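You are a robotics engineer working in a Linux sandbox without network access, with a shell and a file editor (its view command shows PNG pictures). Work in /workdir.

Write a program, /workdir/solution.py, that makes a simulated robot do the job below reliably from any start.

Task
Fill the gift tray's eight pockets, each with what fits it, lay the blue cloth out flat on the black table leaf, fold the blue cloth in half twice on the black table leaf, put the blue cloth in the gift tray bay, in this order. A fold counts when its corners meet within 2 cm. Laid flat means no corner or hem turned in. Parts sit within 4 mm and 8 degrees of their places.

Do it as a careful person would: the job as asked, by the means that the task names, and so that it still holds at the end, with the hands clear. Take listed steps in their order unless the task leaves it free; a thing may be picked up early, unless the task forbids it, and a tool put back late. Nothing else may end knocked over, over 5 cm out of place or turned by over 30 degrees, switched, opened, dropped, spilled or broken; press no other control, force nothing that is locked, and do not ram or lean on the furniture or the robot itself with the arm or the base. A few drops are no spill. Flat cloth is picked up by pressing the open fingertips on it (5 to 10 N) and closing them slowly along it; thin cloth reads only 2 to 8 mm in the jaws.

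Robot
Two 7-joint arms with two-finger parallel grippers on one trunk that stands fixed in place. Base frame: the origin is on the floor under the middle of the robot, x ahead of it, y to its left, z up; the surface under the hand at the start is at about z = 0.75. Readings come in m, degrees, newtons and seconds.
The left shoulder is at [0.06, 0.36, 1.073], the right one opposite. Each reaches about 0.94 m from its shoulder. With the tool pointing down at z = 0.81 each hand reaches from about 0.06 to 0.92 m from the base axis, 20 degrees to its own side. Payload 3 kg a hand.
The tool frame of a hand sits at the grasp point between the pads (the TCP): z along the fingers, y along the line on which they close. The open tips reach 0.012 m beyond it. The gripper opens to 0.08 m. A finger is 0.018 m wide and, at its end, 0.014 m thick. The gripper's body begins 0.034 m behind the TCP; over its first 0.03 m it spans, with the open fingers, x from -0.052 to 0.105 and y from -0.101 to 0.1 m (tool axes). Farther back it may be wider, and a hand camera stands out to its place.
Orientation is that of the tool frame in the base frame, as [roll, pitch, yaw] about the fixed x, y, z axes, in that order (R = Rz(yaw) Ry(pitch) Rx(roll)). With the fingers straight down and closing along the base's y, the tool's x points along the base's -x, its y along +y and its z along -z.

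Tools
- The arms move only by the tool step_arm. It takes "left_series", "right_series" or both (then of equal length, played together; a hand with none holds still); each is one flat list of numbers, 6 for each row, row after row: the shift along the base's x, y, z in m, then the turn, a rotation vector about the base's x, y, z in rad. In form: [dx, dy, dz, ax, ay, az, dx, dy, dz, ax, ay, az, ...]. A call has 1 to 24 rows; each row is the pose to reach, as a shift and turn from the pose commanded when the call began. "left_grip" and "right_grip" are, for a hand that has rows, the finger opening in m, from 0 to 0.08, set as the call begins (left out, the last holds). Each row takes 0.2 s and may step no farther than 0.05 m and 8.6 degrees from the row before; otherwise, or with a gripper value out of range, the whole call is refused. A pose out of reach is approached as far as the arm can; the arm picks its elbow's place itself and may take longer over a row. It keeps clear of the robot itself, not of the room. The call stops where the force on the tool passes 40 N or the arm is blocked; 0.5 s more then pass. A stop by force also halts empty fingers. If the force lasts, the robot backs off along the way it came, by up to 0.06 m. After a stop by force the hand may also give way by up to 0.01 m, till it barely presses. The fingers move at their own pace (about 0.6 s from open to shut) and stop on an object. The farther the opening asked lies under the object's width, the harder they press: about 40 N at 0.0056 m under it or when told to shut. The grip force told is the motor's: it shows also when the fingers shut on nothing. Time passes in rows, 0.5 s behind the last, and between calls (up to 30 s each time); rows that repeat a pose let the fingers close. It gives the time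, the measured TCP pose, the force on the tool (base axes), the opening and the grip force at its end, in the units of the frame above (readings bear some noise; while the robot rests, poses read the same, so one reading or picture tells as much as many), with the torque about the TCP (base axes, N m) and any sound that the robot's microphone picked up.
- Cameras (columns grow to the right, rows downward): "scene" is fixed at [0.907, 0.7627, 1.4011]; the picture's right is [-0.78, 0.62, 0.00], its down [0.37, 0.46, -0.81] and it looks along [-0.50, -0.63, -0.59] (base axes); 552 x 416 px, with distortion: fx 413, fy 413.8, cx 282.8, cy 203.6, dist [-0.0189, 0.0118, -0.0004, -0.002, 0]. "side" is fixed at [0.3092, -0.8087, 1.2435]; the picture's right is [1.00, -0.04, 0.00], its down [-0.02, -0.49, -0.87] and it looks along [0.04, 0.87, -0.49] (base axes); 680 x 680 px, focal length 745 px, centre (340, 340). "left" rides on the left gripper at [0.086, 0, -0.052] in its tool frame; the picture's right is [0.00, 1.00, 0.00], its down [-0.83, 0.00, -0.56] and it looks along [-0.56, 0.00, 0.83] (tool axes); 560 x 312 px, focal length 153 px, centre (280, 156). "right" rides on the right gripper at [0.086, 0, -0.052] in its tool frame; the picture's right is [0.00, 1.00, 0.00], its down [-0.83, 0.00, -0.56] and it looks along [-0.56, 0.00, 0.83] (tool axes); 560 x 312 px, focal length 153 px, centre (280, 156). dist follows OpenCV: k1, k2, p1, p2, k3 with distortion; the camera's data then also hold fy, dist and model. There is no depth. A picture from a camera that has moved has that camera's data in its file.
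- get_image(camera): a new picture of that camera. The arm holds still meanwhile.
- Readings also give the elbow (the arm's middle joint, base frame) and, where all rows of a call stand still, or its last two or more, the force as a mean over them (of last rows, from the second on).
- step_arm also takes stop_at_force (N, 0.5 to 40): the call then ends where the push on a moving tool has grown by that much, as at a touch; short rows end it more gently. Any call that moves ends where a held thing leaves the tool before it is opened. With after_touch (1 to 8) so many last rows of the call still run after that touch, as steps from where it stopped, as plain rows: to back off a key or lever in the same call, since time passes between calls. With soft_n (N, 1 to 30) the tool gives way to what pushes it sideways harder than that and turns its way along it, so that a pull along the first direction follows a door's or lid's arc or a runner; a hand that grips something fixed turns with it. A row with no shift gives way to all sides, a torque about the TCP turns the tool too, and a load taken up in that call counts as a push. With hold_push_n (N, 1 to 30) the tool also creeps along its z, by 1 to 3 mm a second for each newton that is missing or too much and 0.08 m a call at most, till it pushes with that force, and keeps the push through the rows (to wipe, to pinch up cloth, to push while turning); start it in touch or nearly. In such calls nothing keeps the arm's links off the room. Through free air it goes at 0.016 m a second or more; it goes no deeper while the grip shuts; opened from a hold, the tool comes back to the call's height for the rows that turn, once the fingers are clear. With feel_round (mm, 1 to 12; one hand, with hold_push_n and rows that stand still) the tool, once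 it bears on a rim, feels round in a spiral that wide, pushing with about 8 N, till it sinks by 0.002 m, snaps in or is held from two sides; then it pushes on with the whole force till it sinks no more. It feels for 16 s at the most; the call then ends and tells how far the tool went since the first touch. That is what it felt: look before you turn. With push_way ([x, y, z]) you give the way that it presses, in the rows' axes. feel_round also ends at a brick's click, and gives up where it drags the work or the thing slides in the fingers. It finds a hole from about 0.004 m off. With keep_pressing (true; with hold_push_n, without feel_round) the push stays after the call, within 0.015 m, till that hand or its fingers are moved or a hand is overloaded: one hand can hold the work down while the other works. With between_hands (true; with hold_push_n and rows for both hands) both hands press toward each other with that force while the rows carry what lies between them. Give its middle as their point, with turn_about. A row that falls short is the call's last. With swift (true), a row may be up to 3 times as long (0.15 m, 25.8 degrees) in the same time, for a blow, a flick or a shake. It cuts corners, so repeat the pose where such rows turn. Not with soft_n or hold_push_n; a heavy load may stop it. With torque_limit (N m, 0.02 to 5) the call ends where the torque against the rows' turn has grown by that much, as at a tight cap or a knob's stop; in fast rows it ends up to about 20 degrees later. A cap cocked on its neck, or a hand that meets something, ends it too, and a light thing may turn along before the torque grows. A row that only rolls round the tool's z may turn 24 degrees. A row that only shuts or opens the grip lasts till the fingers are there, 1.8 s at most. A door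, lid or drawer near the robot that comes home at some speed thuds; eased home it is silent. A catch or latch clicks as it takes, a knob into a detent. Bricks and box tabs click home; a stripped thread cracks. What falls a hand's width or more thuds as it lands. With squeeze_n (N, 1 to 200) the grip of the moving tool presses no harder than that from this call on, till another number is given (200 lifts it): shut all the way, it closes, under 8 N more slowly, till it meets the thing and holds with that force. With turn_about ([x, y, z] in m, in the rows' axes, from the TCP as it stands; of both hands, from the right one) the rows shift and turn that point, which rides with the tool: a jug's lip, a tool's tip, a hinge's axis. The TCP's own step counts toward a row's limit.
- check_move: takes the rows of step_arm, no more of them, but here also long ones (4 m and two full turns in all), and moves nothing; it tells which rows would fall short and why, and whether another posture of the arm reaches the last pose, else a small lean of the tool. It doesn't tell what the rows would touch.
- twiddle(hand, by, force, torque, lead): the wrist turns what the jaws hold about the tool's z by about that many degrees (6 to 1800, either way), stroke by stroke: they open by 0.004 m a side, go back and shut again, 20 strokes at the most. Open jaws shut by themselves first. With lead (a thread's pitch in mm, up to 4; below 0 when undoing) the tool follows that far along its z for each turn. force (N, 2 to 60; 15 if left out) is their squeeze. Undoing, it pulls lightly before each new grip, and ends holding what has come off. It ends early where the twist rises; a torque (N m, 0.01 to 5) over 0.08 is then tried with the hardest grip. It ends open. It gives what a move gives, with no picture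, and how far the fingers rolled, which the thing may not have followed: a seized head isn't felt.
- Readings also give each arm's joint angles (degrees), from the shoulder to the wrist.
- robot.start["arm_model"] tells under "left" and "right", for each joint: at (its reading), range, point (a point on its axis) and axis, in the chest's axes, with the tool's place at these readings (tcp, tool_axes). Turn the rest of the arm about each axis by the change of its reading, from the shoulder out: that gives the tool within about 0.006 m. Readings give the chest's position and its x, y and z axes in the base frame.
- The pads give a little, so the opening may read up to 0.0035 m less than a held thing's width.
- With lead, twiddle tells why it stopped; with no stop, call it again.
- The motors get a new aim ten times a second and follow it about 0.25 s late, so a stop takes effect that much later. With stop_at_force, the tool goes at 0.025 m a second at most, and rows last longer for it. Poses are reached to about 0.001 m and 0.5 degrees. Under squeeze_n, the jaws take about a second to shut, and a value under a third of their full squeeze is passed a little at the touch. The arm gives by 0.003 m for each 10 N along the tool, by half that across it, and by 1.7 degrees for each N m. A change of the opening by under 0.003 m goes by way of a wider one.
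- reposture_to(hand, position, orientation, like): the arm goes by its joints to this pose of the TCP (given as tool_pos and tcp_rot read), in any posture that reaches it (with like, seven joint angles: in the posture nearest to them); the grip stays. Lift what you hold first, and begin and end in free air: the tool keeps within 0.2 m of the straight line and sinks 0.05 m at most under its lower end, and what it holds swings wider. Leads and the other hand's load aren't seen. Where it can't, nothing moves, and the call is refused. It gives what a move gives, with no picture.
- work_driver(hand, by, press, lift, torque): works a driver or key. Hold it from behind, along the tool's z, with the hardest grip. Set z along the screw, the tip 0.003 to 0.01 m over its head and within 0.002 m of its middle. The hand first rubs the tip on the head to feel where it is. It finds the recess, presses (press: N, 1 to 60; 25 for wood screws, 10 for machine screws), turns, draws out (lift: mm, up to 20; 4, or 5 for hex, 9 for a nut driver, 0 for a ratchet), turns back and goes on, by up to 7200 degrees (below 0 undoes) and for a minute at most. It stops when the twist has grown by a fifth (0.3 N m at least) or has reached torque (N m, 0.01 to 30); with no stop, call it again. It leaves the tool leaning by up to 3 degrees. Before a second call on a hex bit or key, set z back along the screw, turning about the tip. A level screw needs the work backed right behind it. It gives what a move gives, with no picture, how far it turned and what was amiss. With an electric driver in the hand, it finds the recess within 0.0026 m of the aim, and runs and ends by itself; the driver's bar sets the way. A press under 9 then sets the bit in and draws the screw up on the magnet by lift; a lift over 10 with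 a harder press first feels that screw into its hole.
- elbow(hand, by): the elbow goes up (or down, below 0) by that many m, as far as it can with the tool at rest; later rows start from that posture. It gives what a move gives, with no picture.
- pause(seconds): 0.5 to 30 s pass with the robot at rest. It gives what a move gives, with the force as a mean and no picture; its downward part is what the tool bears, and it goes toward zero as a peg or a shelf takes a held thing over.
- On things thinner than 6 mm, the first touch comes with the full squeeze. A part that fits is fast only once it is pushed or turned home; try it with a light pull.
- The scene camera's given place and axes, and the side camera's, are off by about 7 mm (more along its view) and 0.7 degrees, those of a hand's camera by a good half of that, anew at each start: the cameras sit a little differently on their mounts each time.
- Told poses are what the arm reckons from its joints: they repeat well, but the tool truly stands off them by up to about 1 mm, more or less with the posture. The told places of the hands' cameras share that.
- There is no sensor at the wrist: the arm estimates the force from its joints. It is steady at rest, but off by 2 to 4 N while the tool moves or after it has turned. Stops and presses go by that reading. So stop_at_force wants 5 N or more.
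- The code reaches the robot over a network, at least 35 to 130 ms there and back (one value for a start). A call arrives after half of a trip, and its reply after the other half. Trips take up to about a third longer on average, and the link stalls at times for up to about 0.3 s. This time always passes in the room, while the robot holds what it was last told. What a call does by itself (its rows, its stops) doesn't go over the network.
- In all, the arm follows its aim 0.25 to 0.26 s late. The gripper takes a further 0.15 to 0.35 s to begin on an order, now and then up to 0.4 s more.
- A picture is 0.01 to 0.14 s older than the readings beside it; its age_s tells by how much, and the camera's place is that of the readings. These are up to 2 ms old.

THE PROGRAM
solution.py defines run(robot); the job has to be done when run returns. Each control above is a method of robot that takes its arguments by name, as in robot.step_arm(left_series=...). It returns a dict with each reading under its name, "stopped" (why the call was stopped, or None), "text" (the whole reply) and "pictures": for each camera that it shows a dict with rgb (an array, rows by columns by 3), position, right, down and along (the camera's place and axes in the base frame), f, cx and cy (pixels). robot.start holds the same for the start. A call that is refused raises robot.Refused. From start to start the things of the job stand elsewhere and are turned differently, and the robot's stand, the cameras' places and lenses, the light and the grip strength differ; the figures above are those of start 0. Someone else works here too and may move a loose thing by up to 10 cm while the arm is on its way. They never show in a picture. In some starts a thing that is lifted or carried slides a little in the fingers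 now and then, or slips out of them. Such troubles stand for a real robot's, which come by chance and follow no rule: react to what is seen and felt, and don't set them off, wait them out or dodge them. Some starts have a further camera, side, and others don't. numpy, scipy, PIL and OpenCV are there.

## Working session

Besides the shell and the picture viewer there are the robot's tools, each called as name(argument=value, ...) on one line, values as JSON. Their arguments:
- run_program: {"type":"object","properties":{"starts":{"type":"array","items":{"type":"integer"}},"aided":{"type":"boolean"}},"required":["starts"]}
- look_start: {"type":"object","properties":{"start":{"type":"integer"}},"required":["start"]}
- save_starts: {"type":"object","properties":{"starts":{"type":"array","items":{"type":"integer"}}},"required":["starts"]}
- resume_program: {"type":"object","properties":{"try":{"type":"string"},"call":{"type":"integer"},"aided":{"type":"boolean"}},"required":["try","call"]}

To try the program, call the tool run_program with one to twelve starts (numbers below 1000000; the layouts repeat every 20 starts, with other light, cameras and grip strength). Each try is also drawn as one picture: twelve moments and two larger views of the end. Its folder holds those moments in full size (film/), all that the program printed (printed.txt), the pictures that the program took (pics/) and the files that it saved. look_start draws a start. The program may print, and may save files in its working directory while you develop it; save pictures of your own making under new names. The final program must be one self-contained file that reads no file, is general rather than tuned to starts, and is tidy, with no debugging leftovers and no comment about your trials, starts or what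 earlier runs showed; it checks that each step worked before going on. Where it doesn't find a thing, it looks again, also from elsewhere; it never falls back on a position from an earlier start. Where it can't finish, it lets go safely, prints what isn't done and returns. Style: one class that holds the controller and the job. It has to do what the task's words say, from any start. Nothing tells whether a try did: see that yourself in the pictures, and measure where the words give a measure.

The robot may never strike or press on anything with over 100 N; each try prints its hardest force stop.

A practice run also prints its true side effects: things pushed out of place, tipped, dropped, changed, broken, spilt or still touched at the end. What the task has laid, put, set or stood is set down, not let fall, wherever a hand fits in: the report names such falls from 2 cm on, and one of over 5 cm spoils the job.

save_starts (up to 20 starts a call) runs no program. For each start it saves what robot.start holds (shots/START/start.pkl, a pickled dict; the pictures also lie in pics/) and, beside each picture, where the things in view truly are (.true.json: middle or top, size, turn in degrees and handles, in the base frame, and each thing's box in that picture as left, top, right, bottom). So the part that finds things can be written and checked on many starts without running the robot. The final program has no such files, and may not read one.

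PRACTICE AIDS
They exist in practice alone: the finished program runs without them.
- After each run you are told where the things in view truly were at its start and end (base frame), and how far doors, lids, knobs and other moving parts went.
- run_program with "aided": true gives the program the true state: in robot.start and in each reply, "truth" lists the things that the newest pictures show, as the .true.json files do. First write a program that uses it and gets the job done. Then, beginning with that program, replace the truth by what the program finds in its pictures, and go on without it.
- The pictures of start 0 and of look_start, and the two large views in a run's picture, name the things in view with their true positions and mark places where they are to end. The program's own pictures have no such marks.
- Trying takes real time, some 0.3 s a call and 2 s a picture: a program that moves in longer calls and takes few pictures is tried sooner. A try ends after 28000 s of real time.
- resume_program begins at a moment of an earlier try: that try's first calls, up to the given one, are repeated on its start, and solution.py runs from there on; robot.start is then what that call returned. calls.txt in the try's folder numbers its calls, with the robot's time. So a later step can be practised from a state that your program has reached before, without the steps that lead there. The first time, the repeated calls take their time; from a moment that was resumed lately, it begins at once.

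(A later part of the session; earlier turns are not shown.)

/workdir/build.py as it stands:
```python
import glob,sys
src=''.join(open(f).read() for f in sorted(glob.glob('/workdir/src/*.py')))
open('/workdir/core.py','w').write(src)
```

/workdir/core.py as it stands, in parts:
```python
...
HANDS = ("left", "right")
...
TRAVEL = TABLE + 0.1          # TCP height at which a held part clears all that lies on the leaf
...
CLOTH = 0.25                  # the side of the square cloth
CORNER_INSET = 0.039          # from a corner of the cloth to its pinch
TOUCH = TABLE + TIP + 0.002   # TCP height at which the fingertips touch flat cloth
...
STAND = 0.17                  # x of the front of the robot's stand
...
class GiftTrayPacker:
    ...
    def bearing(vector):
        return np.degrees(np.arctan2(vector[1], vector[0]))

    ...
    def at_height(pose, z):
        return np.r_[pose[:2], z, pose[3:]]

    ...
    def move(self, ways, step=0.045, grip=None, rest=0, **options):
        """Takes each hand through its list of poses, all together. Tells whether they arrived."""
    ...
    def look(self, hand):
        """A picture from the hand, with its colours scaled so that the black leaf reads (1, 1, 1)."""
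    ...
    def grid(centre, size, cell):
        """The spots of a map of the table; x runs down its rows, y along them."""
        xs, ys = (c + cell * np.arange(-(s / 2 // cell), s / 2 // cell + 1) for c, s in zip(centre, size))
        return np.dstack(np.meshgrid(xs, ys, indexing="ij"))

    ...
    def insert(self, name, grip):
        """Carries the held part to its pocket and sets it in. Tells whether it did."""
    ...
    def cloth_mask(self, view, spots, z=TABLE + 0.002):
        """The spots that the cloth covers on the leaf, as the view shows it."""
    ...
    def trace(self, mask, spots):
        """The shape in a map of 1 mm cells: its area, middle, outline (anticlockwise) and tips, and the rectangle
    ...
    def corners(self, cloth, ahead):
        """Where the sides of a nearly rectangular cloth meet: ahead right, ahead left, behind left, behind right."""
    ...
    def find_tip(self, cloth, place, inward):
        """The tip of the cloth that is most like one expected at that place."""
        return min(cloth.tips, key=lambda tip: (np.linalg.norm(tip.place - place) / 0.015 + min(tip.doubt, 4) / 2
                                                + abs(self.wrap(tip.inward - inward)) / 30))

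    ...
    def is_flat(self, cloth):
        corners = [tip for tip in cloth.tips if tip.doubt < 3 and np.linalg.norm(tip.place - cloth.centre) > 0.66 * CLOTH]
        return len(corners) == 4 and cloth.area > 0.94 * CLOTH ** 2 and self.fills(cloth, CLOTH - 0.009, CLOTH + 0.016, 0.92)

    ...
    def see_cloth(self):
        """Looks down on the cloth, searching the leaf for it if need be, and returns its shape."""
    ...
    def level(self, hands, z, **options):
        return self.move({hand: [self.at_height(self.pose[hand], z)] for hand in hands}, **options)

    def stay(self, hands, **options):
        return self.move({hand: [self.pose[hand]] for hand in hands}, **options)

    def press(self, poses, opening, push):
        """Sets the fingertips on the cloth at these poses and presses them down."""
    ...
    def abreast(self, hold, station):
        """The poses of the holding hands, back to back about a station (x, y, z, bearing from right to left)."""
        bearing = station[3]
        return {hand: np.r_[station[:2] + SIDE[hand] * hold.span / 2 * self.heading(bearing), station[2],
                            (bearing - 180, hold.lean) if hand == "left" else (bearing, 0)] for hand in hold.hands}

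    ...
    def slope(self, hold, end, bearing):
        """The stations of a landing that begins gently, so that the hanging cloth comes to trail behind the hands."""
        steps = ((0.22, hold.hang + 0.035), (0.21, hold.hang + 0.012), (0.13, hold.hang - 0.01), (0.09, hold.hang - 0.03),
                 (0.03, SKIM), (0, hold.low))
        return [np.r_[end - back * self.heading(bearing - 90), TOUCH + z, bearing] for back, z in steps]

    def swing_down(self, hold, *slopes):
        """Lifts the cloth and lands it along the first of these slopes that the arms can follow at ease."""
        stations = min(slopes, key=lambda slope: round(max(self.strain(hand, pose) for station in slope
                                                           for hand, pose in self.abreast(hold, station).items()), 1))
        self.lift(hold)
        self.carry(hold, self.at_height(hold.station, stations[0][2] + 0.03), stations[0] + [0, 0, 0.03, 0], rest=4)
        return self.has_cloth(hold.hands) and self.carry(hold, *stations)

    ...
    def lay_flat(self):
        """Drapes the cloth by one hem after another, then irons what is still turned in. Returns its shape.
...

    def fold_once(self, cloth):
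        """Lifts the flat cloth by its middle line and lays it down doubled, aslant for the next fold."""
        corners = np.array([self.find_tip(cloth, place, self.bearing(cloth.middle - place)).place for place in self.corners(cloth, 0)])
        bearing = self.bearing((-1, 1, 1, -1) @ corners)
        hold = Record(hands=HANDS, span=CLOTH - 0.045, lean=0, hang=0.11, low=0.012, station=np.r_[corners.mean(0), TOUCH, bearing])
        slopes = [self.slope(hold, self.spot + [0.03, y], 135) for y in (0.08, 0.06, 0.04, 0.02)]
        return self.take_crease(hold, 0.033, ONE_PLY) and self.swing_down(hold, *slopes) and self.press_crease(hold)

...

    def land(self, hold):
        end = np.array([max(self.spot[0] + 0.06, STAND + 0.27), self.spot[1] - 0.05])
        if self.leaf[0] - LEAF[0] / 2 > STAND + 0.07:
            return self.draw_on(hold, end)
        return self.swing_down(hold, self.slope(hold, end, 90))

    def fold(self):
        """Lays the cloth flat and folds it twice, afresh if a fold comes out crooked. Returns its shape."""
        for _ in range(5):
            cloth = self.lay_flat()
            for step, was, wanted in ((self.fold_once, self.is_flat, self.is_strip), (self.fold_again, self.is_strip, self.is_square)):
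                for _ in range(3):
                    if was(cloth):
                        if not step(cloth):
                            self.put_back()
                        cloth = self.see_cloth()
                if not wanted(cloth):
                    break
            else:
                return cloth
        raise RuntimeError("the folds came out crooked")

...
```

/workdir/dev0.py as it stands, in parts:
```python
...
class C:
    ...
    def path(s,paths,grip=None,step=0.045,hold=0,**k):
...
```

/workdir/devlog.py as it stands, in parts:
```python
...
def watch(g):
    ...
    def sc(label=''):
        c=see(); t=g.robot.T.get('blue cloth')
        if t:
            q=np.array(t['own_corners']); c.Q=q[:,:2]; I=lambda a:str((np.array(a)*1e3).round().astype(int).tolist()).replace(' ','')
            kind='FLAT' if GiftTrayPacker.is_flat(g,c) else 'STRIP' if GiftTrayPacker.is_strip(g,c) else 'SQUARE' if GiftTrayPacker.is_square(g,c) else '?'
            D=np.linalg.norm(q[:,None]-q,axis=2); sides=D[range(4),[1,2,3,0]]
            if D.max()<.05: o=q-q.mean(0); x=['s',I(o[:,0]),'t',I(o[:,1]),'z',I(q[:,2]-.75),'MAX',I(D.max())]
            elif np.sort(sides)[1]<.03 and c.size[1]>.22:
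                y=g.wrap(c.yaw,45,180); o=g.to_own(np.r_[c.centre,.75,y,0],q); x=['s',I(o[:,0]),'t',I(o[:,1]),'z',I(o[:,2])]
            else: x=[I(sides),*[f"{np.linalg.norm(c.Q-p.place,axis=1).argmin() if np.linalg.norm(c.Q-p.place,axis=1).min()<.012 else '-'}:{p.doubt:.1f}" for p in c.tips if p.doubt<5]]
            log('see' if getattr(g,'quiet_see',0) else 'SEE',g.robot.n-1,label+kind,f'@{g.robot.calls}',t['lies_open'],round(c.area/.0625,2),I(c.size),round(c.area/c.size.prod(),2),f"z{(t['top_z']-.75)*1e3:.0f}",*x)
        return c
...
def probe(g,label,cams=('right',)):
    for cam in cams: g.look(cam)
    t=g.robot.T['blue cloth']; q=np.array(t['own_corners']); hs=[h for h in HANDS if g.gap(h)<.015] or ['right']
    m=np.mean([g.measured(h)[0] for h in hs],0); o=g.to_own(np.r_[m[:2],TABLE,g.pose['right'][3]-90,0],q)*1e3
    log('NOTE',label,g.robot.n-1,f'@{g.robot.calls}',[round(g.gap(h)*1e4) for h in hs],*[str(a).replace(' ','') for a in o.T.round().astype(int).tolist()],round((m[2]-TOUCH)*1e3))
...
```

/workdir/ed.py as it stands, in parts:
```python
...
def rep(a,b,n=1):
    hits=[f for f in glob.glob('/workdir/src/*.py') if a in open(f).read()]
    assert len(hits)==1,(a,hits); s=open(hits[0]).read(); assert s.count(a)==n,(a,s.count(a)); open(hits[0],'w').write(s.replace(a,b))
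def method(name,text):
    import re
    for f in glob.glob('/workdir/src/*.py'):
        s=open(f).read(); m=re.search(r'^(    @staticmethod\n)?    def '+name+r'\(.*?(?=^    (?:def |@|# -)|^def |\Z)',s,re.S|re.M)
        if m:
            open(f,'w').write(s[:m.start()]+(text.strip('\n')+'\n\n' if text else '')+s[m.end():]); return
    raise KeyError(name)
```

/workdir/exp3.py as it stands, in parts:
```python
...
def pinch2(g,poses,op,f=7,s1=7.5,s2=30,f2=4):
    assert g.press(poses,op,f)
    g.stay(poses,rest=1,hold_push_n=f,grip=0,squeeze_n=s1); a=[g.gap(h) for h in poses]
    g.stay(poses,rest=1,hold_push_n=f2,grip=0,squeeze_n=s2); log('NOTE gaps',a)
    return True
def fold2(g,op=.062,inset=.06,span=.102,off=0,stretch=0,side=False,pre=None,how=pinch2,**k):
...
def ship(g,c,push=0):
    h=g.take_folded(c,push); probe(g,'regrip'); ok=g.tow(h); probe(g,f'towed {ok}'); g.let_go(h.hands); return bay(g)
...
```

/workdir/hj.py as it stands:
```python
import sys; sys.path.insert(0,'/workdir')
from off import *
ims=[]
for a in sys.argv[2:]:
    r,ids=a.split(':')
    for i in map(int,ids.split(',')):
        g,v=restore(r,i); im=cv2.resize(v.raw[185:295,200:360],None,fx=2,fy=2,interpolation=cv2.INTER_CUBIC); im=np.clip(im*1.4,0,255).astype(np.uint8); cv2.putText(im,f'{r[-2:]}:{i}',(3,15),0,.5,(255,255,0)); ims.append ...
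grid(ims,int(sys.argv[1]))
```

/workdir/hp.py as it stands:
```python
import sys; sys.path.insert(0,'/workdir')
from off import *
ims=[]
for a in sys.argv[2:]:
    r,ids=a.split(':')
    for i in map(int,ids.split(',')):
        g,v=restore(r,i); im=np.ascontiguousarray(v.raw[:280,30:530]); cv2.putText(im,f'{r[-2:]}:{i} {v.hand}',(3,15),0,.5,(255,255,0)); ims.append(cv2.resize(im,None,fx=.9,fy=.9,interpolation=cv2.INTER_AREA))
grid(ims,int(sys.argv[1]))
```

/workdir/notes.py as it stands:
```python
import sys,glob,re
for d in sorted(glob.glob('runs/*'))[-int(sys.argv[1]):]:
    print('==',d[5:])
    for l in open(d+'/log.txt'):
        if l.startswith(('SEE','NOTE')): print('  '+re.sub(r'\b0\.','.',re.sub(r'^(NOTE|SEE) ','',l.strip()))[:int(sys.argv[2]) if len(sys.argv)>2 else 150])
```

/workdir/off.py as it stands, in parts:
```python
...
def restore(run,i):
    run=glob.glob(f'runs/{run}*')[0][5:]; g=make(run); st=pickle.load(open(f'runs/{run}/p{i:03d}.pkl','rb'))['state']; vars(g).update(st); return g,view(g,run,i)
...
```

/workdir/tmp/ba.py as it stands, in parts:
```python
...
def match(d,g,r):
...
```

View /workdir/tmp/a.png

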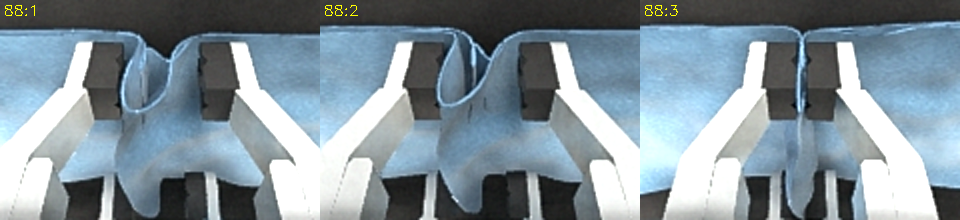

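```bash
cd /workdir && for d in runs/061* runs/063*; do echo -n "${d#runs/}: "; grep -hE "^NOTE (pinched|regrip|bay)|^SEE.*(STRIP|MAX)" $d/log.txt | sed -E 's/^(NOTE|SEE) //; s/@[0-9]+//; s/ z \[[0-9,]*\]//' | awk '/STRIP/{s=1; sub(/.* t /,"t ")} !s{next} /SQUARE|\?/{sub(/.*MAX/,"MAX")} /^pinched/{$2="";$7="";$6="";$8=""} /^bay/{sub(/ [0-9]+ +\[.*\]/,""); $NF=""} /^regrip/{$2="";$5="";$6="";$7=""} {print}' | head -7 | tr -s ' ' | tr '\n' '|'; echo; done | cut -c1-260; grep -h "NOTE diag" runs/07[789]*/log.txt | head -12
```

```text
061_start80: t [120,121,-119,-127]|pinched [32, 32] [-96,-95,92,103] |MAX 40|regrip [28] [-104,-81,-89,-66] |bay MAX 41 top 31 |
061_start81: t [123,-120,-128,119]|pinched [32, 105] [-94,95,105,-93] |MAX 19|regrip [35] [-88,-86,-102,-94] |bay MAX 28 top 24 |
061_start82: t [124,122,-122,-121]|pinched [28, 96] [-97,-91,98,99] |
061_start83: t [-124,120,124,-121]|pinched [26, 103] [102,-94,-95,97] |MAX 21|regrip [86] [-103,-94,-94,-84] |bay MAX 25 top 25 |
061_start84: t [-123,-115,124,121]|pinched [27, 32] [92,84,-93,-94] |MAX 22|regrip [30] [-90,-71,-89,-91] |bay MAX 11 top 27 |
061_start85: t [126,119,-125,-122]|pinched [30, 72] [-94,-87,99,97] |MAX 14|regrip [27] [-104,-92,-95,-102] |bay MAX 14 top 23 |
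061_start86: t [112,-124,-122,122]|pinched [28, 38] [-79,98,97,-90] |MAX 21|regrip [28] [-77,-86,-95,-94] |bay MAX 30 top 24 |
061_start87: t [-125,122,123,-118]|pinched [26, 99] [103,-95,-94,94] |MAX 20|bay MAX 19 top 17 |MAX 19|bay MAX 20 top 20 |MAX 20|
061_start88: t [-126,118,118,-119]|pinched [26, 26] [103,-96,-90,92] |MAX 20|regrip [28] [-100,-101,-90,-86] |bay MAX 48 top 27 |MAX 48|MAX 48|
061_start89: 
061_start90: t [-122,-118,126,120]|pinched [28, 96] [96,94,-100,-92] |MAX 15|regrip [80] [-87,-93,-100,-89] |bay MAX 17 top 27 |
061_start91: t [120,119,-119,-124]|pinched [29, 31] [-93,-91,93,101] |MAX 26|regrip [29] [-97,-90,-92,-112] |bay MAX 38 top 31 |bay MAX 37 top 30 |
063_start89: 
063_start92: 
063_start93: t [127,119,-124,-120]|pinched [26, 28] [-106,-94,94,93] |MAX 37|MAX 37|
063_start94: t [127,115,-124,-118]|pinched [33, 33] [-101,-87,97,97] |MAX 20|regrip [81] [-105,-91,-87,-102] |bay MAX 23 top 28 |
063_start95: t [-127,118,124,-122]|pinched [26, 26] [102,-95,-95,94] |MAX 23|regrip [90] [-100,-91,-93,-79] |bay MAX 18 top 22 |
063_start96: t [-124,-121,122,122]|pinched [30, 26] [95,93,-105,-95] |MAX 41|MAX 41|
063_start97: t [126,119,-124,-119]|pinched [27, 30] [-103,-93,94,95] |MAX 21|regrip [89] [-104,-94,-90,-94] |bay MAX 36 top 25 |MAX 36|regrip [81] [-78,-99,-83,-77] |
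063_start98: 105 STRIP 0.5 0.49 [127,253] 0.97 z14 [80,209,4,244] 0:0.6 -:2.6 -:0.0 3:0.0|pinched [25, 25] [93,54,-95,-94] |MAX 36|regrip [76] [-88,-102,-95,-97] |bay MAX 34 top 27 |
NOTE diag 346 334 340 346
NOTE diag 308 349 356 293
NOTE diag 313 348 300 356
NOTE diag 317 338 342 311
NOTE diag 318 333 334 315
NOTE diag 323 333 333 321
NOTE diag 346 334 340 346
NOTE diag 349 342 346 347
NOTE diag 346 334 340 346
NOTE diag 349 345 350 346
```

```bash
cd /workdir && cat off.py | head -30; cat > tmp/dg.py <<'E'
import sys; sys.path.insert(0,'/workdir')
from off import *
import glob,re
for d in sorted(glob.glob('runs/06[13]*')+glob.glob('runs/07[89]*')):
    for l in open(d+'/log.txt'):
        m=re.match(r'SEE (\d+) FLAT',l)
        if not m: continue
        g,v=restore(d[5:],int(m[1])); Q=np.array(v.T['blue cloth']['own_corners'])[:,:2]
        spots=g.grid((g.leaf[0],Q[:,1].mean()),(.5,.8),.001); c=g.trace(g.cloth_mask(v,spots),spots)
        K=g.corners(c,0); T=np.array([g.find_tip(c,p,g.bearing(c.middle-p)).place for p in K])
        o=[np.linalg.norm(T-q,axis=1).argmin() for q in Q]; T=T[o]; K=K[o]
        E=np.array([c.outline[((c.outline-c.middle)@(k-c.middle)).argmax()] for k in K])
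        D=lambda P:np.linalg.norm(P[:2]-P[2:],axis=1)*1e3
        print(d[5:],m[1],D(Q).round(),*[f'{D(P)[0]-D(P)[1]:5.1f}' for P in(Q,T,E,K)],D(T).round(),(np.linalg.norm(Q-np.roll(Q,1,0),axis=1)*1e3).round())
E
python3 tmp/dg.py | head -30
```

```text
import build
from tools_a import *
from core import *
np.set_printoptions(precision=4,suppress=True,linewidth=200)
class Fake:
    def pause(s,**k): return s.last
    def get_image(s,camera): return {'pictures':{camera:s.pic}}
def make(run):
    f=Fake(); f.last=load(run,0)[3]; return GiftTrayPacker(f)
def view(g,run,i):
    n,p,T,l=load(run,i); g.robot.pic=p; g.reading=l; v=g.look(n); v.T=T; v.raw=p['rgb']; return v
def tpose(t):
    n=t['name']; p=np.r_[t['centre'][:2],t['foot_top_z'][0],t['yaw'],0]
    if n in PARTS and PARTS[n].nose: p[:2]-=GiftTrayPacker.heading(p[3])*PARTS[n].nose[0]/2
    return p
def err(n,p,t):
    d=p-tpose(t); k=1 if n not in PARTS or PARTS[n].nose else PARTS[n].turns
    return np.r_[d[:3]*1000,GiftTrayPacker.wrap(d[3],0,360/k) if k else 0].round(1)
def restore(run,i):
    run=glob.glob(f'runs/{run}*')[0][5:]; g=make(run); st=pickle.load(open(f'runs/{run}/p{i:03d}.pkl','rb'))['state']; vars(g).update(st); return g,view(g,run,i)
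def crop(v,u,w=140,h=140,k=3): return cv2.resize(cv2.getRectSubPix(v.raw,(w,h),tuple(map(float,u))),None,fx=k,fy=k,interpolation=cv2.INTER_CUBIC)
061_start80 118 [344. 333.]  11.2   4.3   4.9  12.6 [345. 341.] [242. 240. 235. 241.]
061_start81 100 [345. 330.]  14.4  16.5  15.1   9.1 [350. 333.] [233. 240. 239. 243.]
061_start81 101 [345. 332.]  13.5  15.4  14.2  11.9 [350. 335.] [235. 239. 241. 242.]
061_start82 88 [342. 341.]   0.8  -1.2   0.7   1.5 [342. 343.] [240. 238. 244. 243.]
061_start83 319 [345. 338.]   7.1   6.4   6.3   7.0 [345. 339.] [237. 240. 245. 244.]
061_start84 84 [342. 336.]   6.0  10.3  10.4   7.7 [348. 338.] [241. 246. 232. 241.]
061_start85 79 [346. 335.]  11.3  13.3  11.4   7.4 [349. 336.] [242. 242. 239. 241.]
061_start86 116 [339. 335.]   4.0   2.3   1.8   6.3 [341. 338.] [244. 230. 236. 244.]
061_start87 116 [339. 337.]   1.3   5.6   6.4   9.3 [345. 340.] [242. 240. 240. 234.]
061_start88 85 [342. 333.]   9.3   8.0   9.5  12.9 [343. 335.] [242. 239. 241. 233.]
061_start90 103 [340. 339.]   1.4   2.8   1.5   1.0 [343. 340.] [240. 240. 238. 242.]
061_start91 195 [342. 334.]   7.8   9.3   9.7  10.6 [345. 335.] [240. 238. 238. 240.]
063_start93 80 [346. 334.]  11.3  13.0  12.0   6.3 [348. 335.] [242. 243. 237. 240.]
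063_start94 89 [349. 333.]  15.6  18.7  18.4  12.4 [354. 335.] [245. 244. 235. 240.]
063_start95 81 [349. 338.]  11.3  11.3  11.2  10.7 [352. 340.] [243. 246. 240. 243.]
063_start96 86 [346. 342.]   4.2   3.5   2.9   7.4 [348. 345.] [245. 244. 240. 243.]
063_start97 77 [339. 334.]   5.2   9.0   9.2   4.8 [344. 335.] [233. 240. 241. 238.]
063_start97 78 [339. 337.]   2.8   7.2   7.7   6.0 [345. 337.] [234. 242. 239. 241.]
063_start98 101 [340. 338.]   2.1   4.3   3.6   0.5 [345. 340.] [241. 238. 239. 241.]
078_start93 0 [346. 334.]  11.3  12.7  11.4   6.4 [348. 335.] [242. 243. 237. 240.]
078_start93 1 [349. 342.]   7.1   8.4   7.1   1.3 [350. 341.] [245. 247. 242. 242.]
079_start93 0 [346. 334.]  11.3  12.7  11.4   6.4 [348. 335.] [242. 243. 237. 240.]
079_start93 1 [349. 345.]   3.6   4.0   3.0  -3.6 [350. 346.] [245. 248. 244. 244.]
```

```bash
cd /workdir && cat ed.py && python3 - <<'E'
from ed import *
rep('''    def fold_once(self, cloth):
        """Lifts the flat cloth by its middle line and lays it down doubled, aslant for the next fold."""
        corners = np.array([self.find_tip(cloth, place, self.bearing(cloth.middle - place)).place for place in self.corners(cloth, 0)])
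''','''    def corner_tips(self, cloth):
        return np.array([self.find_tip(cloth, place, self.bearing(cloth.middle - place)).place for place in self.corners(cloth, 0)])

    def stretch(self, cloth):
        """Strokes the flat cloth out along its shorter diagonal till it lies smooth and square. Returns its shape."""
        for _ in range(4):
            corners = self.corner_tips(cloth)
            right, left = min(corners[[0, 2]], corners[[3, 1]], key=lambda ends: np.linalg.norm(ends[1] - ends[0]))
            length = np.linalg.norm(left - right)
            if length > DIAGONAL - 0.003 or not self.is_flat(cloth):
                break
            hold = Record(hands=HANDS, span=length - 0.09, lean=0, station=np.r_[(left + right) / 2, TOUCH, self.bearing(left - right)])
            if self.press(self.abreast(hold, hold.station), 0.02, 5):
                hold.span += DIAGONAL + 0.001 - length
                self.move({hand: [self.at_height(pose, self.pose[hand][2])] for hand, pose in self.abreast(hold, hold.station).items()},
                          step=0.004, hold_push_n=5)
            self.level(HANDS, TRAVEL, step=0.02)
            cloth = self.see_cloth()
        return cloth

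    def fold_once(self, cloth):
        """Lifts the flat cloth by its middle line and lays it down doubled, aslant for the next fold."""
        corners = self.corner_tips(cloth)
''')
rep('''CORNER_INSET =''','''DIAGONAL = CLOTH * np.sqrt(2)
CORNER_INSET =''')
rep("cloth = self.lay_flat()","cloth = self.stretch(self.lay_flat())")
E
python3 build.py; sed -i 's/else: x=\[I(sides),/else: x=[I(sides),I([D[0,2],D[1,3]]),/' devlog.py
cat > tmp/queue.txt <<'E'
063_start93 g.fold_once(g.stretch(g.see_cloth())); c=fold2(g,op=.066)
E
```

```text
import glob
def rep(a,b,n=1):
    hits=[f for f in glob.glob('/workdir/src/*.py') if a in open(f).read()]
    assert len(hits)==1,(a,hits); s=open(hits[0]).read(); assert s.count(a)==n,(a,s.count(a)); open(hits[0],'w').write(s.replace(a,b))
def method(name,text):
    import re
    for f in glob.glob('/workdir/src/*.py'):
        s=open(f).read(); m=re.search(r'^(    @staticmethod\n)?    def '+name+r'\(.*?(?=^    (?:def |@|# -)|^def |\Z)',s,re.S|re.M)
        if m:
            open(f,'w').write(s[:m.start()]+(text.strip('\n')+'\n\n' if text else '')+s[m.end():]); return
    raise KeyError(name)
```

resume_program(try="063_start93", call=304, aided=true)

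```text
start 93: the program ran to its end; ended at 695 s after 84 calls; force stops 0; side effects: none; picture: runs/089_start93/film.png
truly, at the start (base frame, m): gift tray middle [0.389, -0.384, 0.758], turned 1.0 degrees; cleaner bottle middle [0.463, 0.269, 0.763], turned 117.0 degrees; mini driver middle [0.296, 0.027, 0.758], turned -112.0 degrees; lens brush middle [0.401, 0.373, 0.759], turned 124.0 degrees; gel pot middle [0.299, -0.118, 0.761], turned 81.0 degrees; pad pot middle [0.316, 0.337, 0.76], turned -139.0 degrees; screw vial middle [0.495, 0.407, 0.763], turned -118.0 degrees; hook box middle [0.543, 0.061, 0.759], turned -176.0 degrees; wax cube middle [0.585, 0.358, 0.761], turned -19.0 degrees; blue cloth middle [0.467, -0.064, 0.764], its own corners [[0.42, 0.026, 0.758], [0.46, -0.061, 0.752], [0.563, -0.162, 0.751], [0.494, 0.028, 0.755]], 36% lying open; black table leaf top [0.418, 0.0, 0.75], turned -90.0 degrees; gift tray bay top [0.388, -0.325, 0.753], turned 1.0 degrees; box near end wall middle [0.646, 0.166, 0.806], turned to 3.0 degrees (shut 0.0, open 90.0); corner tab middle [0.654, 0.212, 0.805], turned to 0.0 degrees (shut 0.0, open 90.0); box near end wall middle [0.645, 0.164, 0.803], turned to 0.0 degrees (shut 0.0, open 90.0); corner tab middle [0.653, 0.21, 0.803], turned to 0.0 degrees (shut 0.0, open 90.0)
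truly, at the end (base frame, m): gift tray middle [0.389, -0.385, 0.758], turned 2.0 degrees; cleaner bottle middle [0.356, -0.46, 0.767], turned 2.0 degrees; mini driver middle [0.349, -0.423, 0.762], turned -179.0 degrees; lens brush middle [0.441, -0.42, 0.763], turned 1.0 degrees; gel pot middle [0.454, -0.464, 0.765], turned 158.0 degrees; pad pot middle [0.416, -0.499, 0.764], turned -153.0 degrees; screw vial middle [0.461, -0.504, 0.767], turned -130.0 degrees; hook box middle [0.329, -0.503, 0.763], turned -179.0 degrees; wax cube middle [0.374, -0.502, 0.765], turned 2.0 degrees; blue cloth middle [0.433, -0.05, 0.755], its own corners [[0.337, -0.089, 0.751], [0.359, -0.107, 0.751], [0.432, -0.116, 0.753], [0.408, -0.106, 0.751]], 28% lying open; black table leaf top [0.418, 0.0, 0.75], turned -90.0 degrees; gift tray bay top [0.388, -0.326, 0.753], turned 2.0 degrees; left temple arm middle [0.65, -0.159, 0.779], turned to -0.0 degrees (shut 85.0, open 0.0); corner tab middle [0.641, 0.119, 0.807], turned to 5.0 degrees (shut 0.0, open 90.0); corner tab middle [0.641, 0.117, 0.804], turned to 0.0 degrees (shut 0.0, open 90.0); box near end wall middle [0.645, 0.164, 0.803], turned to 0.0 degrees (shut 0.0, open 90.0)
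truly, parts that move: box near end wall turns from 0 (shut) to 90 (open) degrees: 3 at the start, 3 to 3 on the way, 3 at the end; corner tab turns from 0 (shut) to 90 (open) degrees: 0 at the start, 0 to 5 on the way, 5 at the end; box near end wall turns from 0 (shut) to 90 (open) degrees: 0 at the start, 0 to 0 on the way, 0 at the end; corner tab turns from 0 (shut) to 90 (open) degrees: 0 at the start, 0 to 0 on the way, 0 at the end; left temple arm turns from 85 (shut) to 0 (open) degrees: -0 at the start, -0 to -0 on the way, -0 at the end; lid ear turns from 0 (shut) to 90 (open) degrees: 90 at the start, 90 to 90 on the way, 90 at the end; corner tab turns from 0 (shut) to 90 (open) degrees: 0 at the start, 0 to 0 on the way, 0 at the end; box near end wall turns from 0 (shut) to 90 (open) degrees: 0 at the start, 0 to 0 on the way, 0 at the end
```

```bash
cd /workdir && python3 notes.py 1
```

```text
== 089_start93
  063_start93 g.fold_once(g.stretch(g.see_cloth())); c=fold2(g,op=.066)
  0 FLAT @4 .96 .95 [246,250] .96 z10 [243,237,240,242] [346,334] 2:.8 3:1.7 0:.0 1:.6
  1 FLAT @14 .98 .97 [249,253] .96 z6 [245,243,243,244] [342,348] 2:.2 3:1.2 0:.1 1:.6
  2 FLAT @24 1.0 .99 [250,251] .98 z6 [247,246,245,246] [349,346] 2:.4 3:1.1 0:.0 1:.4
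  3 FLAT @33 .98 .98 [251,251] .97 z6 [247,244,244,245] [344,349] 2:.7 3:1.2 0:.0 1:.7
  4 FLAT @42 1.0 .99 [250,251] .99 z6 [248,246,245,246] [351,346] 2:.3 3:.7 0:.2 1:.5
  fold_once
  5 STRIP @60 .51 .5 [127,252] .98 z8 s [-61,-64,-62,-61] t [125,122,-123,-121] z [1,1,1,1]
  gaps [.0028, .003]
  pinched 6 @68 [28, 28] [-100,-95,95,94] [-57,-59,-61,-58] [1,1,1,1] 1
  hang 7 @71 [28, 28] [-6,-12,13,4] [-34,-59,-61,-58] [27,54,52,51] 148
  landed 8 @75 [28, 28] [-120,-99,-29,-53] [-37,-56,-66,-56] [1,1,2,1] 7
  10 ? @84 .28 .28 [133,155] .84 z33 [28,74,26,73] [99,49] 0:3.0 -:2.9 -:.4 -:.2
```

```bash
cd /workdir && python3 hp.py 2 089:5,6,7,8
```

```text
(no output)
```

View /workdir/tmp/a.png

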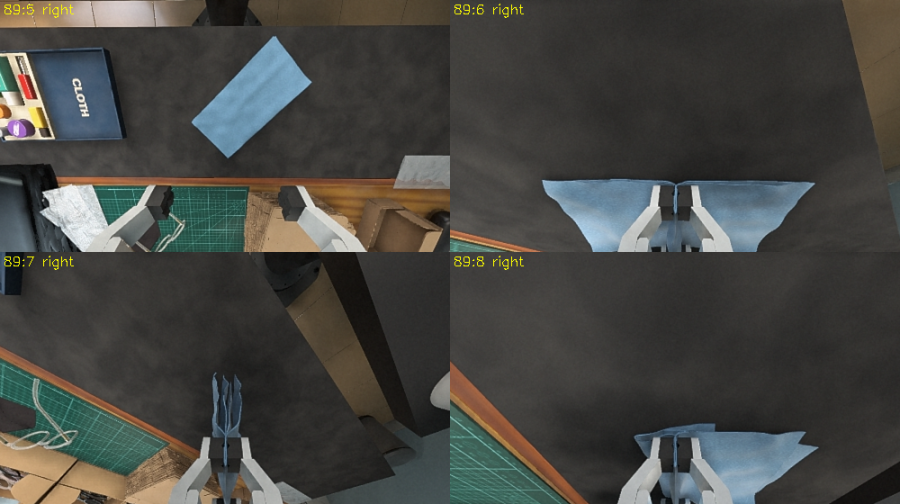

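```bash
cd /workdir && cat >> exp3.py <<'E'
def pinch6(g,poses,op,opl=.062,f=7,mids=(),up=0):
    L,R=['left'],['right']
    g.stay(L,grip=opl); g.level(L,TOUCH+.05); pinch2(g,{'left':poses['left']},opl)
    assert g.press({'right':poses['right']},op,f); probe(g,'pressed')
    for o in mids: g.stay(R,rest=1,hold_push_n=f,grip=o,squeeze_n=200); g.look('right')
    if up: g.level(R,TOUCH+up,step=.003); g.stay(R,grip=0,squeeze_n=7.5); g.stay(R,grip=0,squeeze_n=30)
    else: g.stay(R,rest=1,hold_push_n=f,grip=0,squeeze_n=7.5); g.stay(R,rest=1,hold_push_n=4,grip=0,squeeze_n=30)
    return True
E
cat > tmp/queue.txt <<'E'
063_start93 c=fold2(g,op=.038,how=pinch6,opl=.042,mids=(.022,))
063_start93 c=fold2(g,op=.054,how=pinch6,opl=.064,mids=(.025,))
E
```

```text
(no output)
```

resume_program(try="063_start93", call=325, aided=true)

```text
start 93: the program ran to its end; ended at 619 s after 40 calls; force stops 0; side effects: none; picture: runs/090_start93/film.png
truly, at the start (base frame, m): gift tray middle [0.389, -0.384, 0.758], turned 1.0 degrees; cleaner bottle middle [0.463, 0.269, 0.763], turned 117.0 degrees; mini driver middle [0.296, 0.027, 0.758], turned -112.0 degrees; lens brush middle [0.401, 0.373, 0.759], turned 124.0 degrees; gel pot middle [0.299, -0.118, 0.761], turned 81.0 degrees; pad pot middle [0.316, 0.337, 0.76], turned -139.0 degrees; screw vial middle [0.495, 0.407, 0.763], turned -118.0 degrees; hook box middle [0.543, 0.061, 0.759], turned -176.0 degrees; wax cube middle [0.585, 0.358, 0.761], turned -19.0 degrees; blue cloth middle [0.467, -0.064, 0.764], its own corners [[0.42, 0.026, 0.758], [0.46, -0.061, 0.752], [0.563, -0.162, 0.751], [0.494, 0.028, 0.755]], 36% lying open; black table leaf top [0.418, 0.0, 0.75], turned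 -90.0 degrees; gift tray bay top [0.388, -0.325, 0.753], turned 1.0 degrees; box near end wall middle [0.646, 0.166, 0.806], turned to 3.0 degrees (shut 0.0, open 90.0); corner tab middle [0.654, 0.212, 0.805], turned to 0.0 degrees (shut 0.0, open 90.0); box near end wall middle [0.645, 0.164, 0.803], turned to 0.0 degrees (shut 0.0, open 90.0); corner tab middle [0.653, 0.21, 0.803], turned to 0.0 degrees (shut 0.0, open 90.0)
truly, at the end (base frame, m): gift tray middle [0.389, -0.385, 0.758], turned 2.0 degrees; cleaner bottle middle [0.356, -0.46, 0.767], turned 2.0 degrees; mini driver middle [0.349, -0.423, 0.762], turned -179.0 degrees; lens brush middle [0.441, -0.42, 0.763], turned 1.0 degrees; gel pot middle [0.454, -0.464, 0.765], turned 158.0 degrees; pad pot middle [0.416, -0.499, 0.764], turned -153.0 degrees; screw vial middle [0.461, -0.504, 0.767], turned -130.0 degrees; hook box middle [0.329, -0.503, 0.763], turned -179.0 degrees; wax cube middle [0.374, -0.502, 0.765], turned 2.0 degrees; blue cloth middle [0.42, -0.055, 0.757], its own corners [[0.353, -0.116, 0.751], [0.365, -0.119, 0.751], [0.44, -0.111, 0.751], [0.356, -0.097, 0.751]], 26% lying open; black table leaf top [0.418, 0.0, 0.75], turned -90.0 degrees; gift tray bay top [0.388, -0.326, 0.753], turned 2.0 degrees; left temple arm middle [0.65, -0.159, 0.779], turned to -0.0 degrees (shut 85.0, open 0.0); corner tab middle [0.641, 0.119, 0.807], turned to 5.0 degrees (shut 0.0, open 90.0); corner tab middle [0.641, 0.117, 0.804], turned to 0.0 degrees (shut 0.0, open 90.0); box near end wall middle [0.645, 0.164, 0.803], turned to 0.0 degrees (shut 0.0, open 90.0)
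truly, parts that move: box near end wall turns from 0 (shut) to 90 (open) degrees: 3 at the start, 3 to 3 on the way, 3 at the end; corner tab turns from 0 (shut) to 90 (open) degrees: 0 at the start, 0 to 5 on the way, 5 at the end; box near end wall turns from 0 (shut) to 90 (open) degrees: 0 at the start, 0 to 0 on the way, 0 at the end; corner tab turns from 0 (shut) to 90 (open) degrees: 0 at the start, 0 to 0 on the way, 0 at the end; left temple arm turns from 85 (shut) to 0 (open) degrees: -0 at the start, -0 to -0 on the way, -0 at the end; box near end wall turns from 0 (shut) to 90 (open) degrees: 0 at the start, 0 to 0 on the way, 0 at the end; right temple arm turns from 88 (shut) to 0 (open) degrees: 0 at the start, 0 to 0 on the way, 0 at the end
```

resume_program(try="063_start93", call=325, aided=true)

```text
start 93: the program ran to its end; ended at 616 s after 39 calls; force stops 0; side effects: none; picture: runs/091_start93/film.png
truly, at the start (base frame, m): gift tray middle [0.389, -0.384, 0.758], turned 1.0 degrees; cleaner bottle middle [0.463, 0.269, 0.763], turned 117.0 degrees; mini driver middle [0.296, 0.027, 0.758], turned -112.0 degrees; lens brush middle [0.401, 0.373, 0.759], turned 124.0 degrees; gel pot middle [0.299, -0.118, 0.761], turned 81.0 degrees; pad pot middle [0.316, 0.337, 0.76], turned -139.0 degrees; screw vial middle [0.495, 0.407, 0.763], turned -118.0 degrees; hook box middle [0.543, 0.061, 0.759], turned -176.0 degrees; wax cube middle [0.585, 0.358, 0.761], turned -19.0 degrees; blue cloth middle [0.467, -0.064, 0.764], its own corners [[0.42, 0.026, 0.758], [0.46, -0.061, 0.752], [0.563, -0.162, 0.751], [0.494, 0.028, 0.755]], 36% lying open; black table leaf top [0.418, 0.0, 0.75], turned -90.0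 degrees; gift tray bay top [0.388, -0.325, 0.753], turned 1.0 degrees; box near end wall middle [0.646, 0.166, 0.806], turned to 3.0 degrees (shut 0.0, open 90.0); corner tab middle [0.654, 0.212, 0.805], turned to 0.0 degrees (shut 0.0, open 90.0); box near end wall middle [0.645, 0.164, 0.803], turned to 0.0 degrees (shut 0.0, open 90.0); corner tab middle [0.653, 0.21, 0.803], turned to 0.0 degrees (shut 0.0, open 90.0)
truly, at the end (base frame, m): gift tray middle [0.389, -0.385, 0.758], turned 2.0 degrees; cleaner bottle middle [0.356, -0.46, 0.767], turned 2.0 degrees; mini driver middle [0.349, -0.423, 0.762], turned -179.0 degrees; lens brush middle [0.441, -0.42, 0.763], turned 1.0 degrees; gel pot middle [0.454, -0.464, 0.765], turned 158.0 degrees; pad pot middle [0.416, -0.499, 0.764], turned -153.0 degrees; screw vial middle [0.461, -0.504, 0.767], turned -130.0 degrees; hook box middle [0.329, -0.503, 0.763], turned -179.0 degrees; wax cube middle [0.374, -0.502, 0.765], turned 2.0 degrees; blue cloth middle [0.428, -0.054, 0.754], its own corners [[0.366, -0.114, 0.751], [0.375, -0.116, 0.752], [0.402, -0.117, 0.751], [0.365, -0.107, 0.751]], 26% lying open; black table leaf top [0.418, 0.0, 0.75], turned -90.0 degrees; gift tray bay top [0.388, -0.326, 0.753], turned 2.0 degrees; left temple arm middle [0.65, -0.159, 0.779], turned to -0.0 degrees (shut 85.0, open 0.0); corner tab middle [0.641, 0.119, 0.807], turned to 5.0 degrees (shut 0.0, open 90.0); corner tab middle [0.641, 0.117, 0.804], turned to 0.0 degrees (shut 0.0, open 90.0); box near end wall middle [0.645, 0.164, 0.803], turned to 0.0 degrees (shut 0.0, open 90.0)
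truly, parts that move: box near end wall turns from 0 (shut) to 90 (open) degrees: 3 at the start, 3 to 3 on the way, 3 at the end; corner tab turns from 0 (shut) to 90 (open) degrees: 0 at the start, 0 to 5 on the way, 5 at the end; box near end wall turns from 0 (shut) to 90 (open) degrees: 0 at the start, 0 to 0 on the way, 0 at the end; corner tab turns from 0 (shut) to 90 (open) degrees: 0 at the start, 0 to 0 on the way, 0 at the end; left temple arm turns from 85 (shut) to 0 (open) degrees: -0 at the start, -0 to -0 on the way, -0 at the end; box near end wall turns from 0 (shut) to 90 (open) degrees: 0 at the start, 0 to 0 on the way, 0 at the end; right temple arm turns from 88 (shut) to 0 (open) degrees: 0 at the start, 0 to 0 on the way, 0 at the end
```

```bash
cd /workdir && python3 notes.py 2 && python3 hj.py 3 090:1,2,3 091:1,2,3
```

```text
== 090_start93
  063_start93 c=fold2(g,op=.038,how=pinch6,opl=.042,mids=(.022,))
  0 STRIP @4 .51 .5 [127,252] .97 z14 s [-59,-62,-62,-59] t [127,119,-124,-120] z [1,1,1,1]
  gaps [.003]
  pressed 1 @18 [25] [-125,-117,121,117] [-94,-98,-98,-96] [1,1,2,1] 2
  pinched 3 @23 [25, 28] [-109,-98,105,103] [-60,-61,-62,-60] [1,2,1,1] 1
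  hang 4 @26 [24, 28] [4,2,16,9] [-64,-66,-63,-59] [37,55,43,41] 148
  landed 5 @30 [24, 29] [-107,-94,-20,-104] [-65,-69,-61,-47] [1,1,0,1] 7
  7 SQUARE @40 .26 .25 [128,128] .96 z19 [12,75,85,19] [87,24] 0:2.0 -:.2 -:.2 -:.0
== 091_start93
  063_start93 c=fold2(g,op=.054,how=pinch6,opl=.064,mids=(.025,))
  0 STRIP @4 .51 .5 [127,252] .97 z14 s [-59,-62,-62,-59] t [127,119,-124,-120] z [1,1,1,1]
  gaps [.0034]
  pressed 1 @17 [28] [-119,-112,117,113] [-85,-89,-89,-87] [1,1,1,1] 2
  pinched 3 @22 [28, 32] [-95,-83,93,90] [-58,-59,-59,-55] [1,2,1,1] 1
  hang 4 @25 [28, 32] [0,-8,9,5] [-63,-68,-63,-60] [51,68,56,54] 148
  landed 5 @29 [28, 32] [-93,-84,-57,-94] [-64,-66,-67,-57] [1,2,2,1] 8
  7 SQUARE @39 .26 .25 [127,129] .97 z20 s [-11,-2,25,-12] t [-1,-3,-4,7] z [1,2,1,1] MAX 38
```

View /workdir/tmp/a.png

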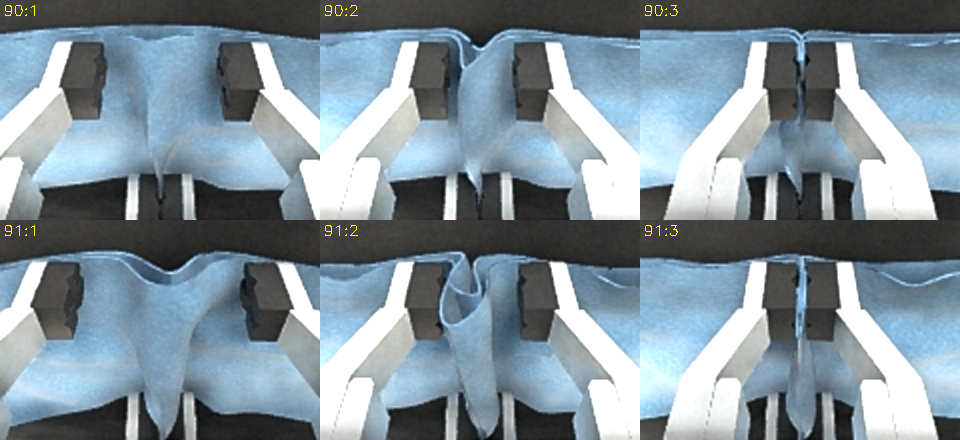

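```bash
cd /workdir && python3 - <<'E'
from ed import *
method('land','''
    def land(self, hold):
        end = np.array([max(self.spot[0] + 0.06, STAND + 0.27), self.spot[1] - 0.05])
        return self.swing_down(hold, self.slope(hold, end, 90))
''')
rep("DIAGONAL = CLOTH * np.sqrt(2)","DIAGONAL = 1.4 * CLOTH")
rep("hold.span += DIAGONAL + 0.001 - length","hold.span += DIAGONAL + 0.002 - length")
rep("length > DIAGONAL - 0.003","length > DIAGONAL - 0.0015")
E
python3 build.py; cat > tmp/queue.txt <<'E'
063_start93 c=fold2(g,op=.030,how=pinch6,opl=.042,mids=(.018,)); ship(g,c)
E
```

```text
(no output)
```

resume_program(try="063_start93", call=325, aided=true)

```text
start 93: the program ran to its end; ended at 632 s after 53 calls; force stops 0; side effects: none; picture: runs/092_start93/film.png
truly, at the start (base frame, m): gift tray middle [0.389, -0.384, 0.758], turned 1.0 degrees; cleaner bottle middle [0.463, 0.269, 0.763], turned 117.0 degrees; mini driver middle [0.296, 0.027, 0.758], turned -112.0 degrees; lens brush middle [0.401, 0.373, 0.759], turned 124.0 degrees; gel pot middle [0.299, -0.118, 0.761], turned 81.0 degrees; pad pot middle [0.316, 0.337, 0.76], turned -139.0 degrees; screw vial middle [0.495, 0.407, 0.763], turned -118.0 degrees; hook box middle [0.543, 0.061, 0.759], turned -176.0 degrees; wax cube middle [0.585, 0.358, 0.761], turned -19.0 degrees; blue cloth middle [0.467, -0.064, 0.764], its own corners [[0.42, 0.026, 0.758], [0.46, -0.061, 0.752], [0.563, -0.162, 0.751], [0.494, 0.028, 0.755]], 36% lying open; black table leaf top [0.418, 0.0, 0.75], turned -90.0 degrees; gift tray bay top [0.388, -0.325, 0.753], turned 1.0 degrees; box near end wall middle [0.646, 0.166, 0.806], turned to 3.0 degrees (shut 0.0, open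 90.0); corner tab middle [0.654, 0.212, 0.805], turned to 0.0 degrees (shut 0.0, open 90.0); box near end wall middle [0.645, 0.164, 0.803], turned to 0.0 degrees (shut 0.0, open 90.0); corner tab middle [0.653, 0.21, 0.803], turned to 0.0 degrees (shut 0.0, open 90.0)
truly, at the end (base frame, m): gift tray middle [0.389, -0.385, 0.758], turned 2.0 degrees; cleaner bottle middle [0.356, -0.46, 0.767], turned 2.0 degrees; mini driver middle [0.349, -0.423, 0.762], turned -179.0 degrees; lens brush middle [0.441, -0.42, 0.763], turned 1.0 degrees; gel pot middle [0.454, -0.464, 0.765], turned 158.0 degrees; pad pot middle [0.416, -0.499, 0.764], turned -153.0 degrees; screw vial middle [0.461, -0.504, 0.767], turned -130.0 degrees; hook box middle [0.329, -0.503, 0.763], turned -179.0 degrees; wax cube middle [0.374, -0.502, 0.765], turned 2.0 degrees; blue cloth middle [0.392, -0.044, 0.754], its own corners [[0.309, -0.076, 0.751], [0.344, -0.107, 0.751], [0.359, -0.122, 0.754], [0.313, -0.07, 0.751]], 29% lying open; black table leaf top [0.418, 0.0, 0.75], turned -90.0 degrees; gift tray bay top [0.388, -0.326, 0.753], turned 2.0 degrees; left temple arm middle [0.65, -0.159, 0.779], turned to -0.0 degrees (shut 85.0, open 0.0); corner tab middle [0.641, 0.117, 0.804], turned to 0.0 degrees (shut 0.0, open 90.0); corner tab middle [0.641, 0.119, 0.807], turned to 5.0 degrees (shut 0.0, open 90.0); box near end wall middle [0.645, 0.164, 0.803], turned to 0.0 degrees (shut 0.0, open 90.0)
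truly, parts that move: box near end wall turns from 0 (shut) to 90 (open) degrees: 3 at the start, 3 to 3 on the way, 3 at the end; corner tab turns from 0 (shut) to 90 (open) degrees: 0 at the start, 0 to 5 on the way, 5 at the end; box near end wall turns from 0 (shut) to 90 (open) degrees: 0 at the start, 0 to 0 on the way, 0 at the end; corner tab turns from 0 (shut) to 90 (open) degrees: 0 at the start, 0 to 0 on the way, 0 at the end; left temple arm turns from 85 (shut) to 0 (open) degrees: -0 at the start, -0 to -0 on the way, -0 at the end; box near end wall turns from 0 (shut) to 90 (open) degrees: 0 at the start, 0 to 0 on the way, 0 at the end; right temple arm turns from 88 (shut) to 0 (open) degrees: 0 at the start, 0 to 0 on the way, 0 at the end
EXC
```

```bash
cd /workdir && python3 notes.py 1 && python3 hj.py 3 092:1,2,3,4,5,8
```

```text
== 092_start93
  063_start93 c=fold2(g,op=.030,how=pinch6,opl=.042,mids=(.018,)); ship(g,c)
  0 STRIP @4 .51 .5 [127,252] .97 z14 s [-60,-62,-62,-59] t [127,119,-124,-120] z [1,1,1,1]
  gaps [.0031]
  pressed 1 @18 [25] [-124,-117,121,118] [-96,-98,-98,-96] [1,1,1,1] 2
  pinched 3 @23 [25, 20] [-122,-106,110,111] [-48,-56,-59,-54] [1,1,1,1] 1
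  hang 4 @26 [25, 20] [-5,-7,8,5] [-36,-56,-61,-34] [18,40,41,22] 148
  landed 5 @30 [25, 20] [-137,-110,-95,-133] [-12,-53,-65,-8] [1,1,4,1] 7
  7 ? @40 .29 .29 [146,154] .8 z34 [50,18,69,6] [67,52] -:.0 -:.1 0:.0
  take_folded
  regrip 8 @53 [448] [-133,-99,-84,-129] [-19,-50,-66,-13] [1,1,4,1] 85
  wed {ok}'); g.let_go(h.hands); return bay(g)                                                    ~~~~~^^^   File "/workdir/devlog.py", line 40, in w   
```

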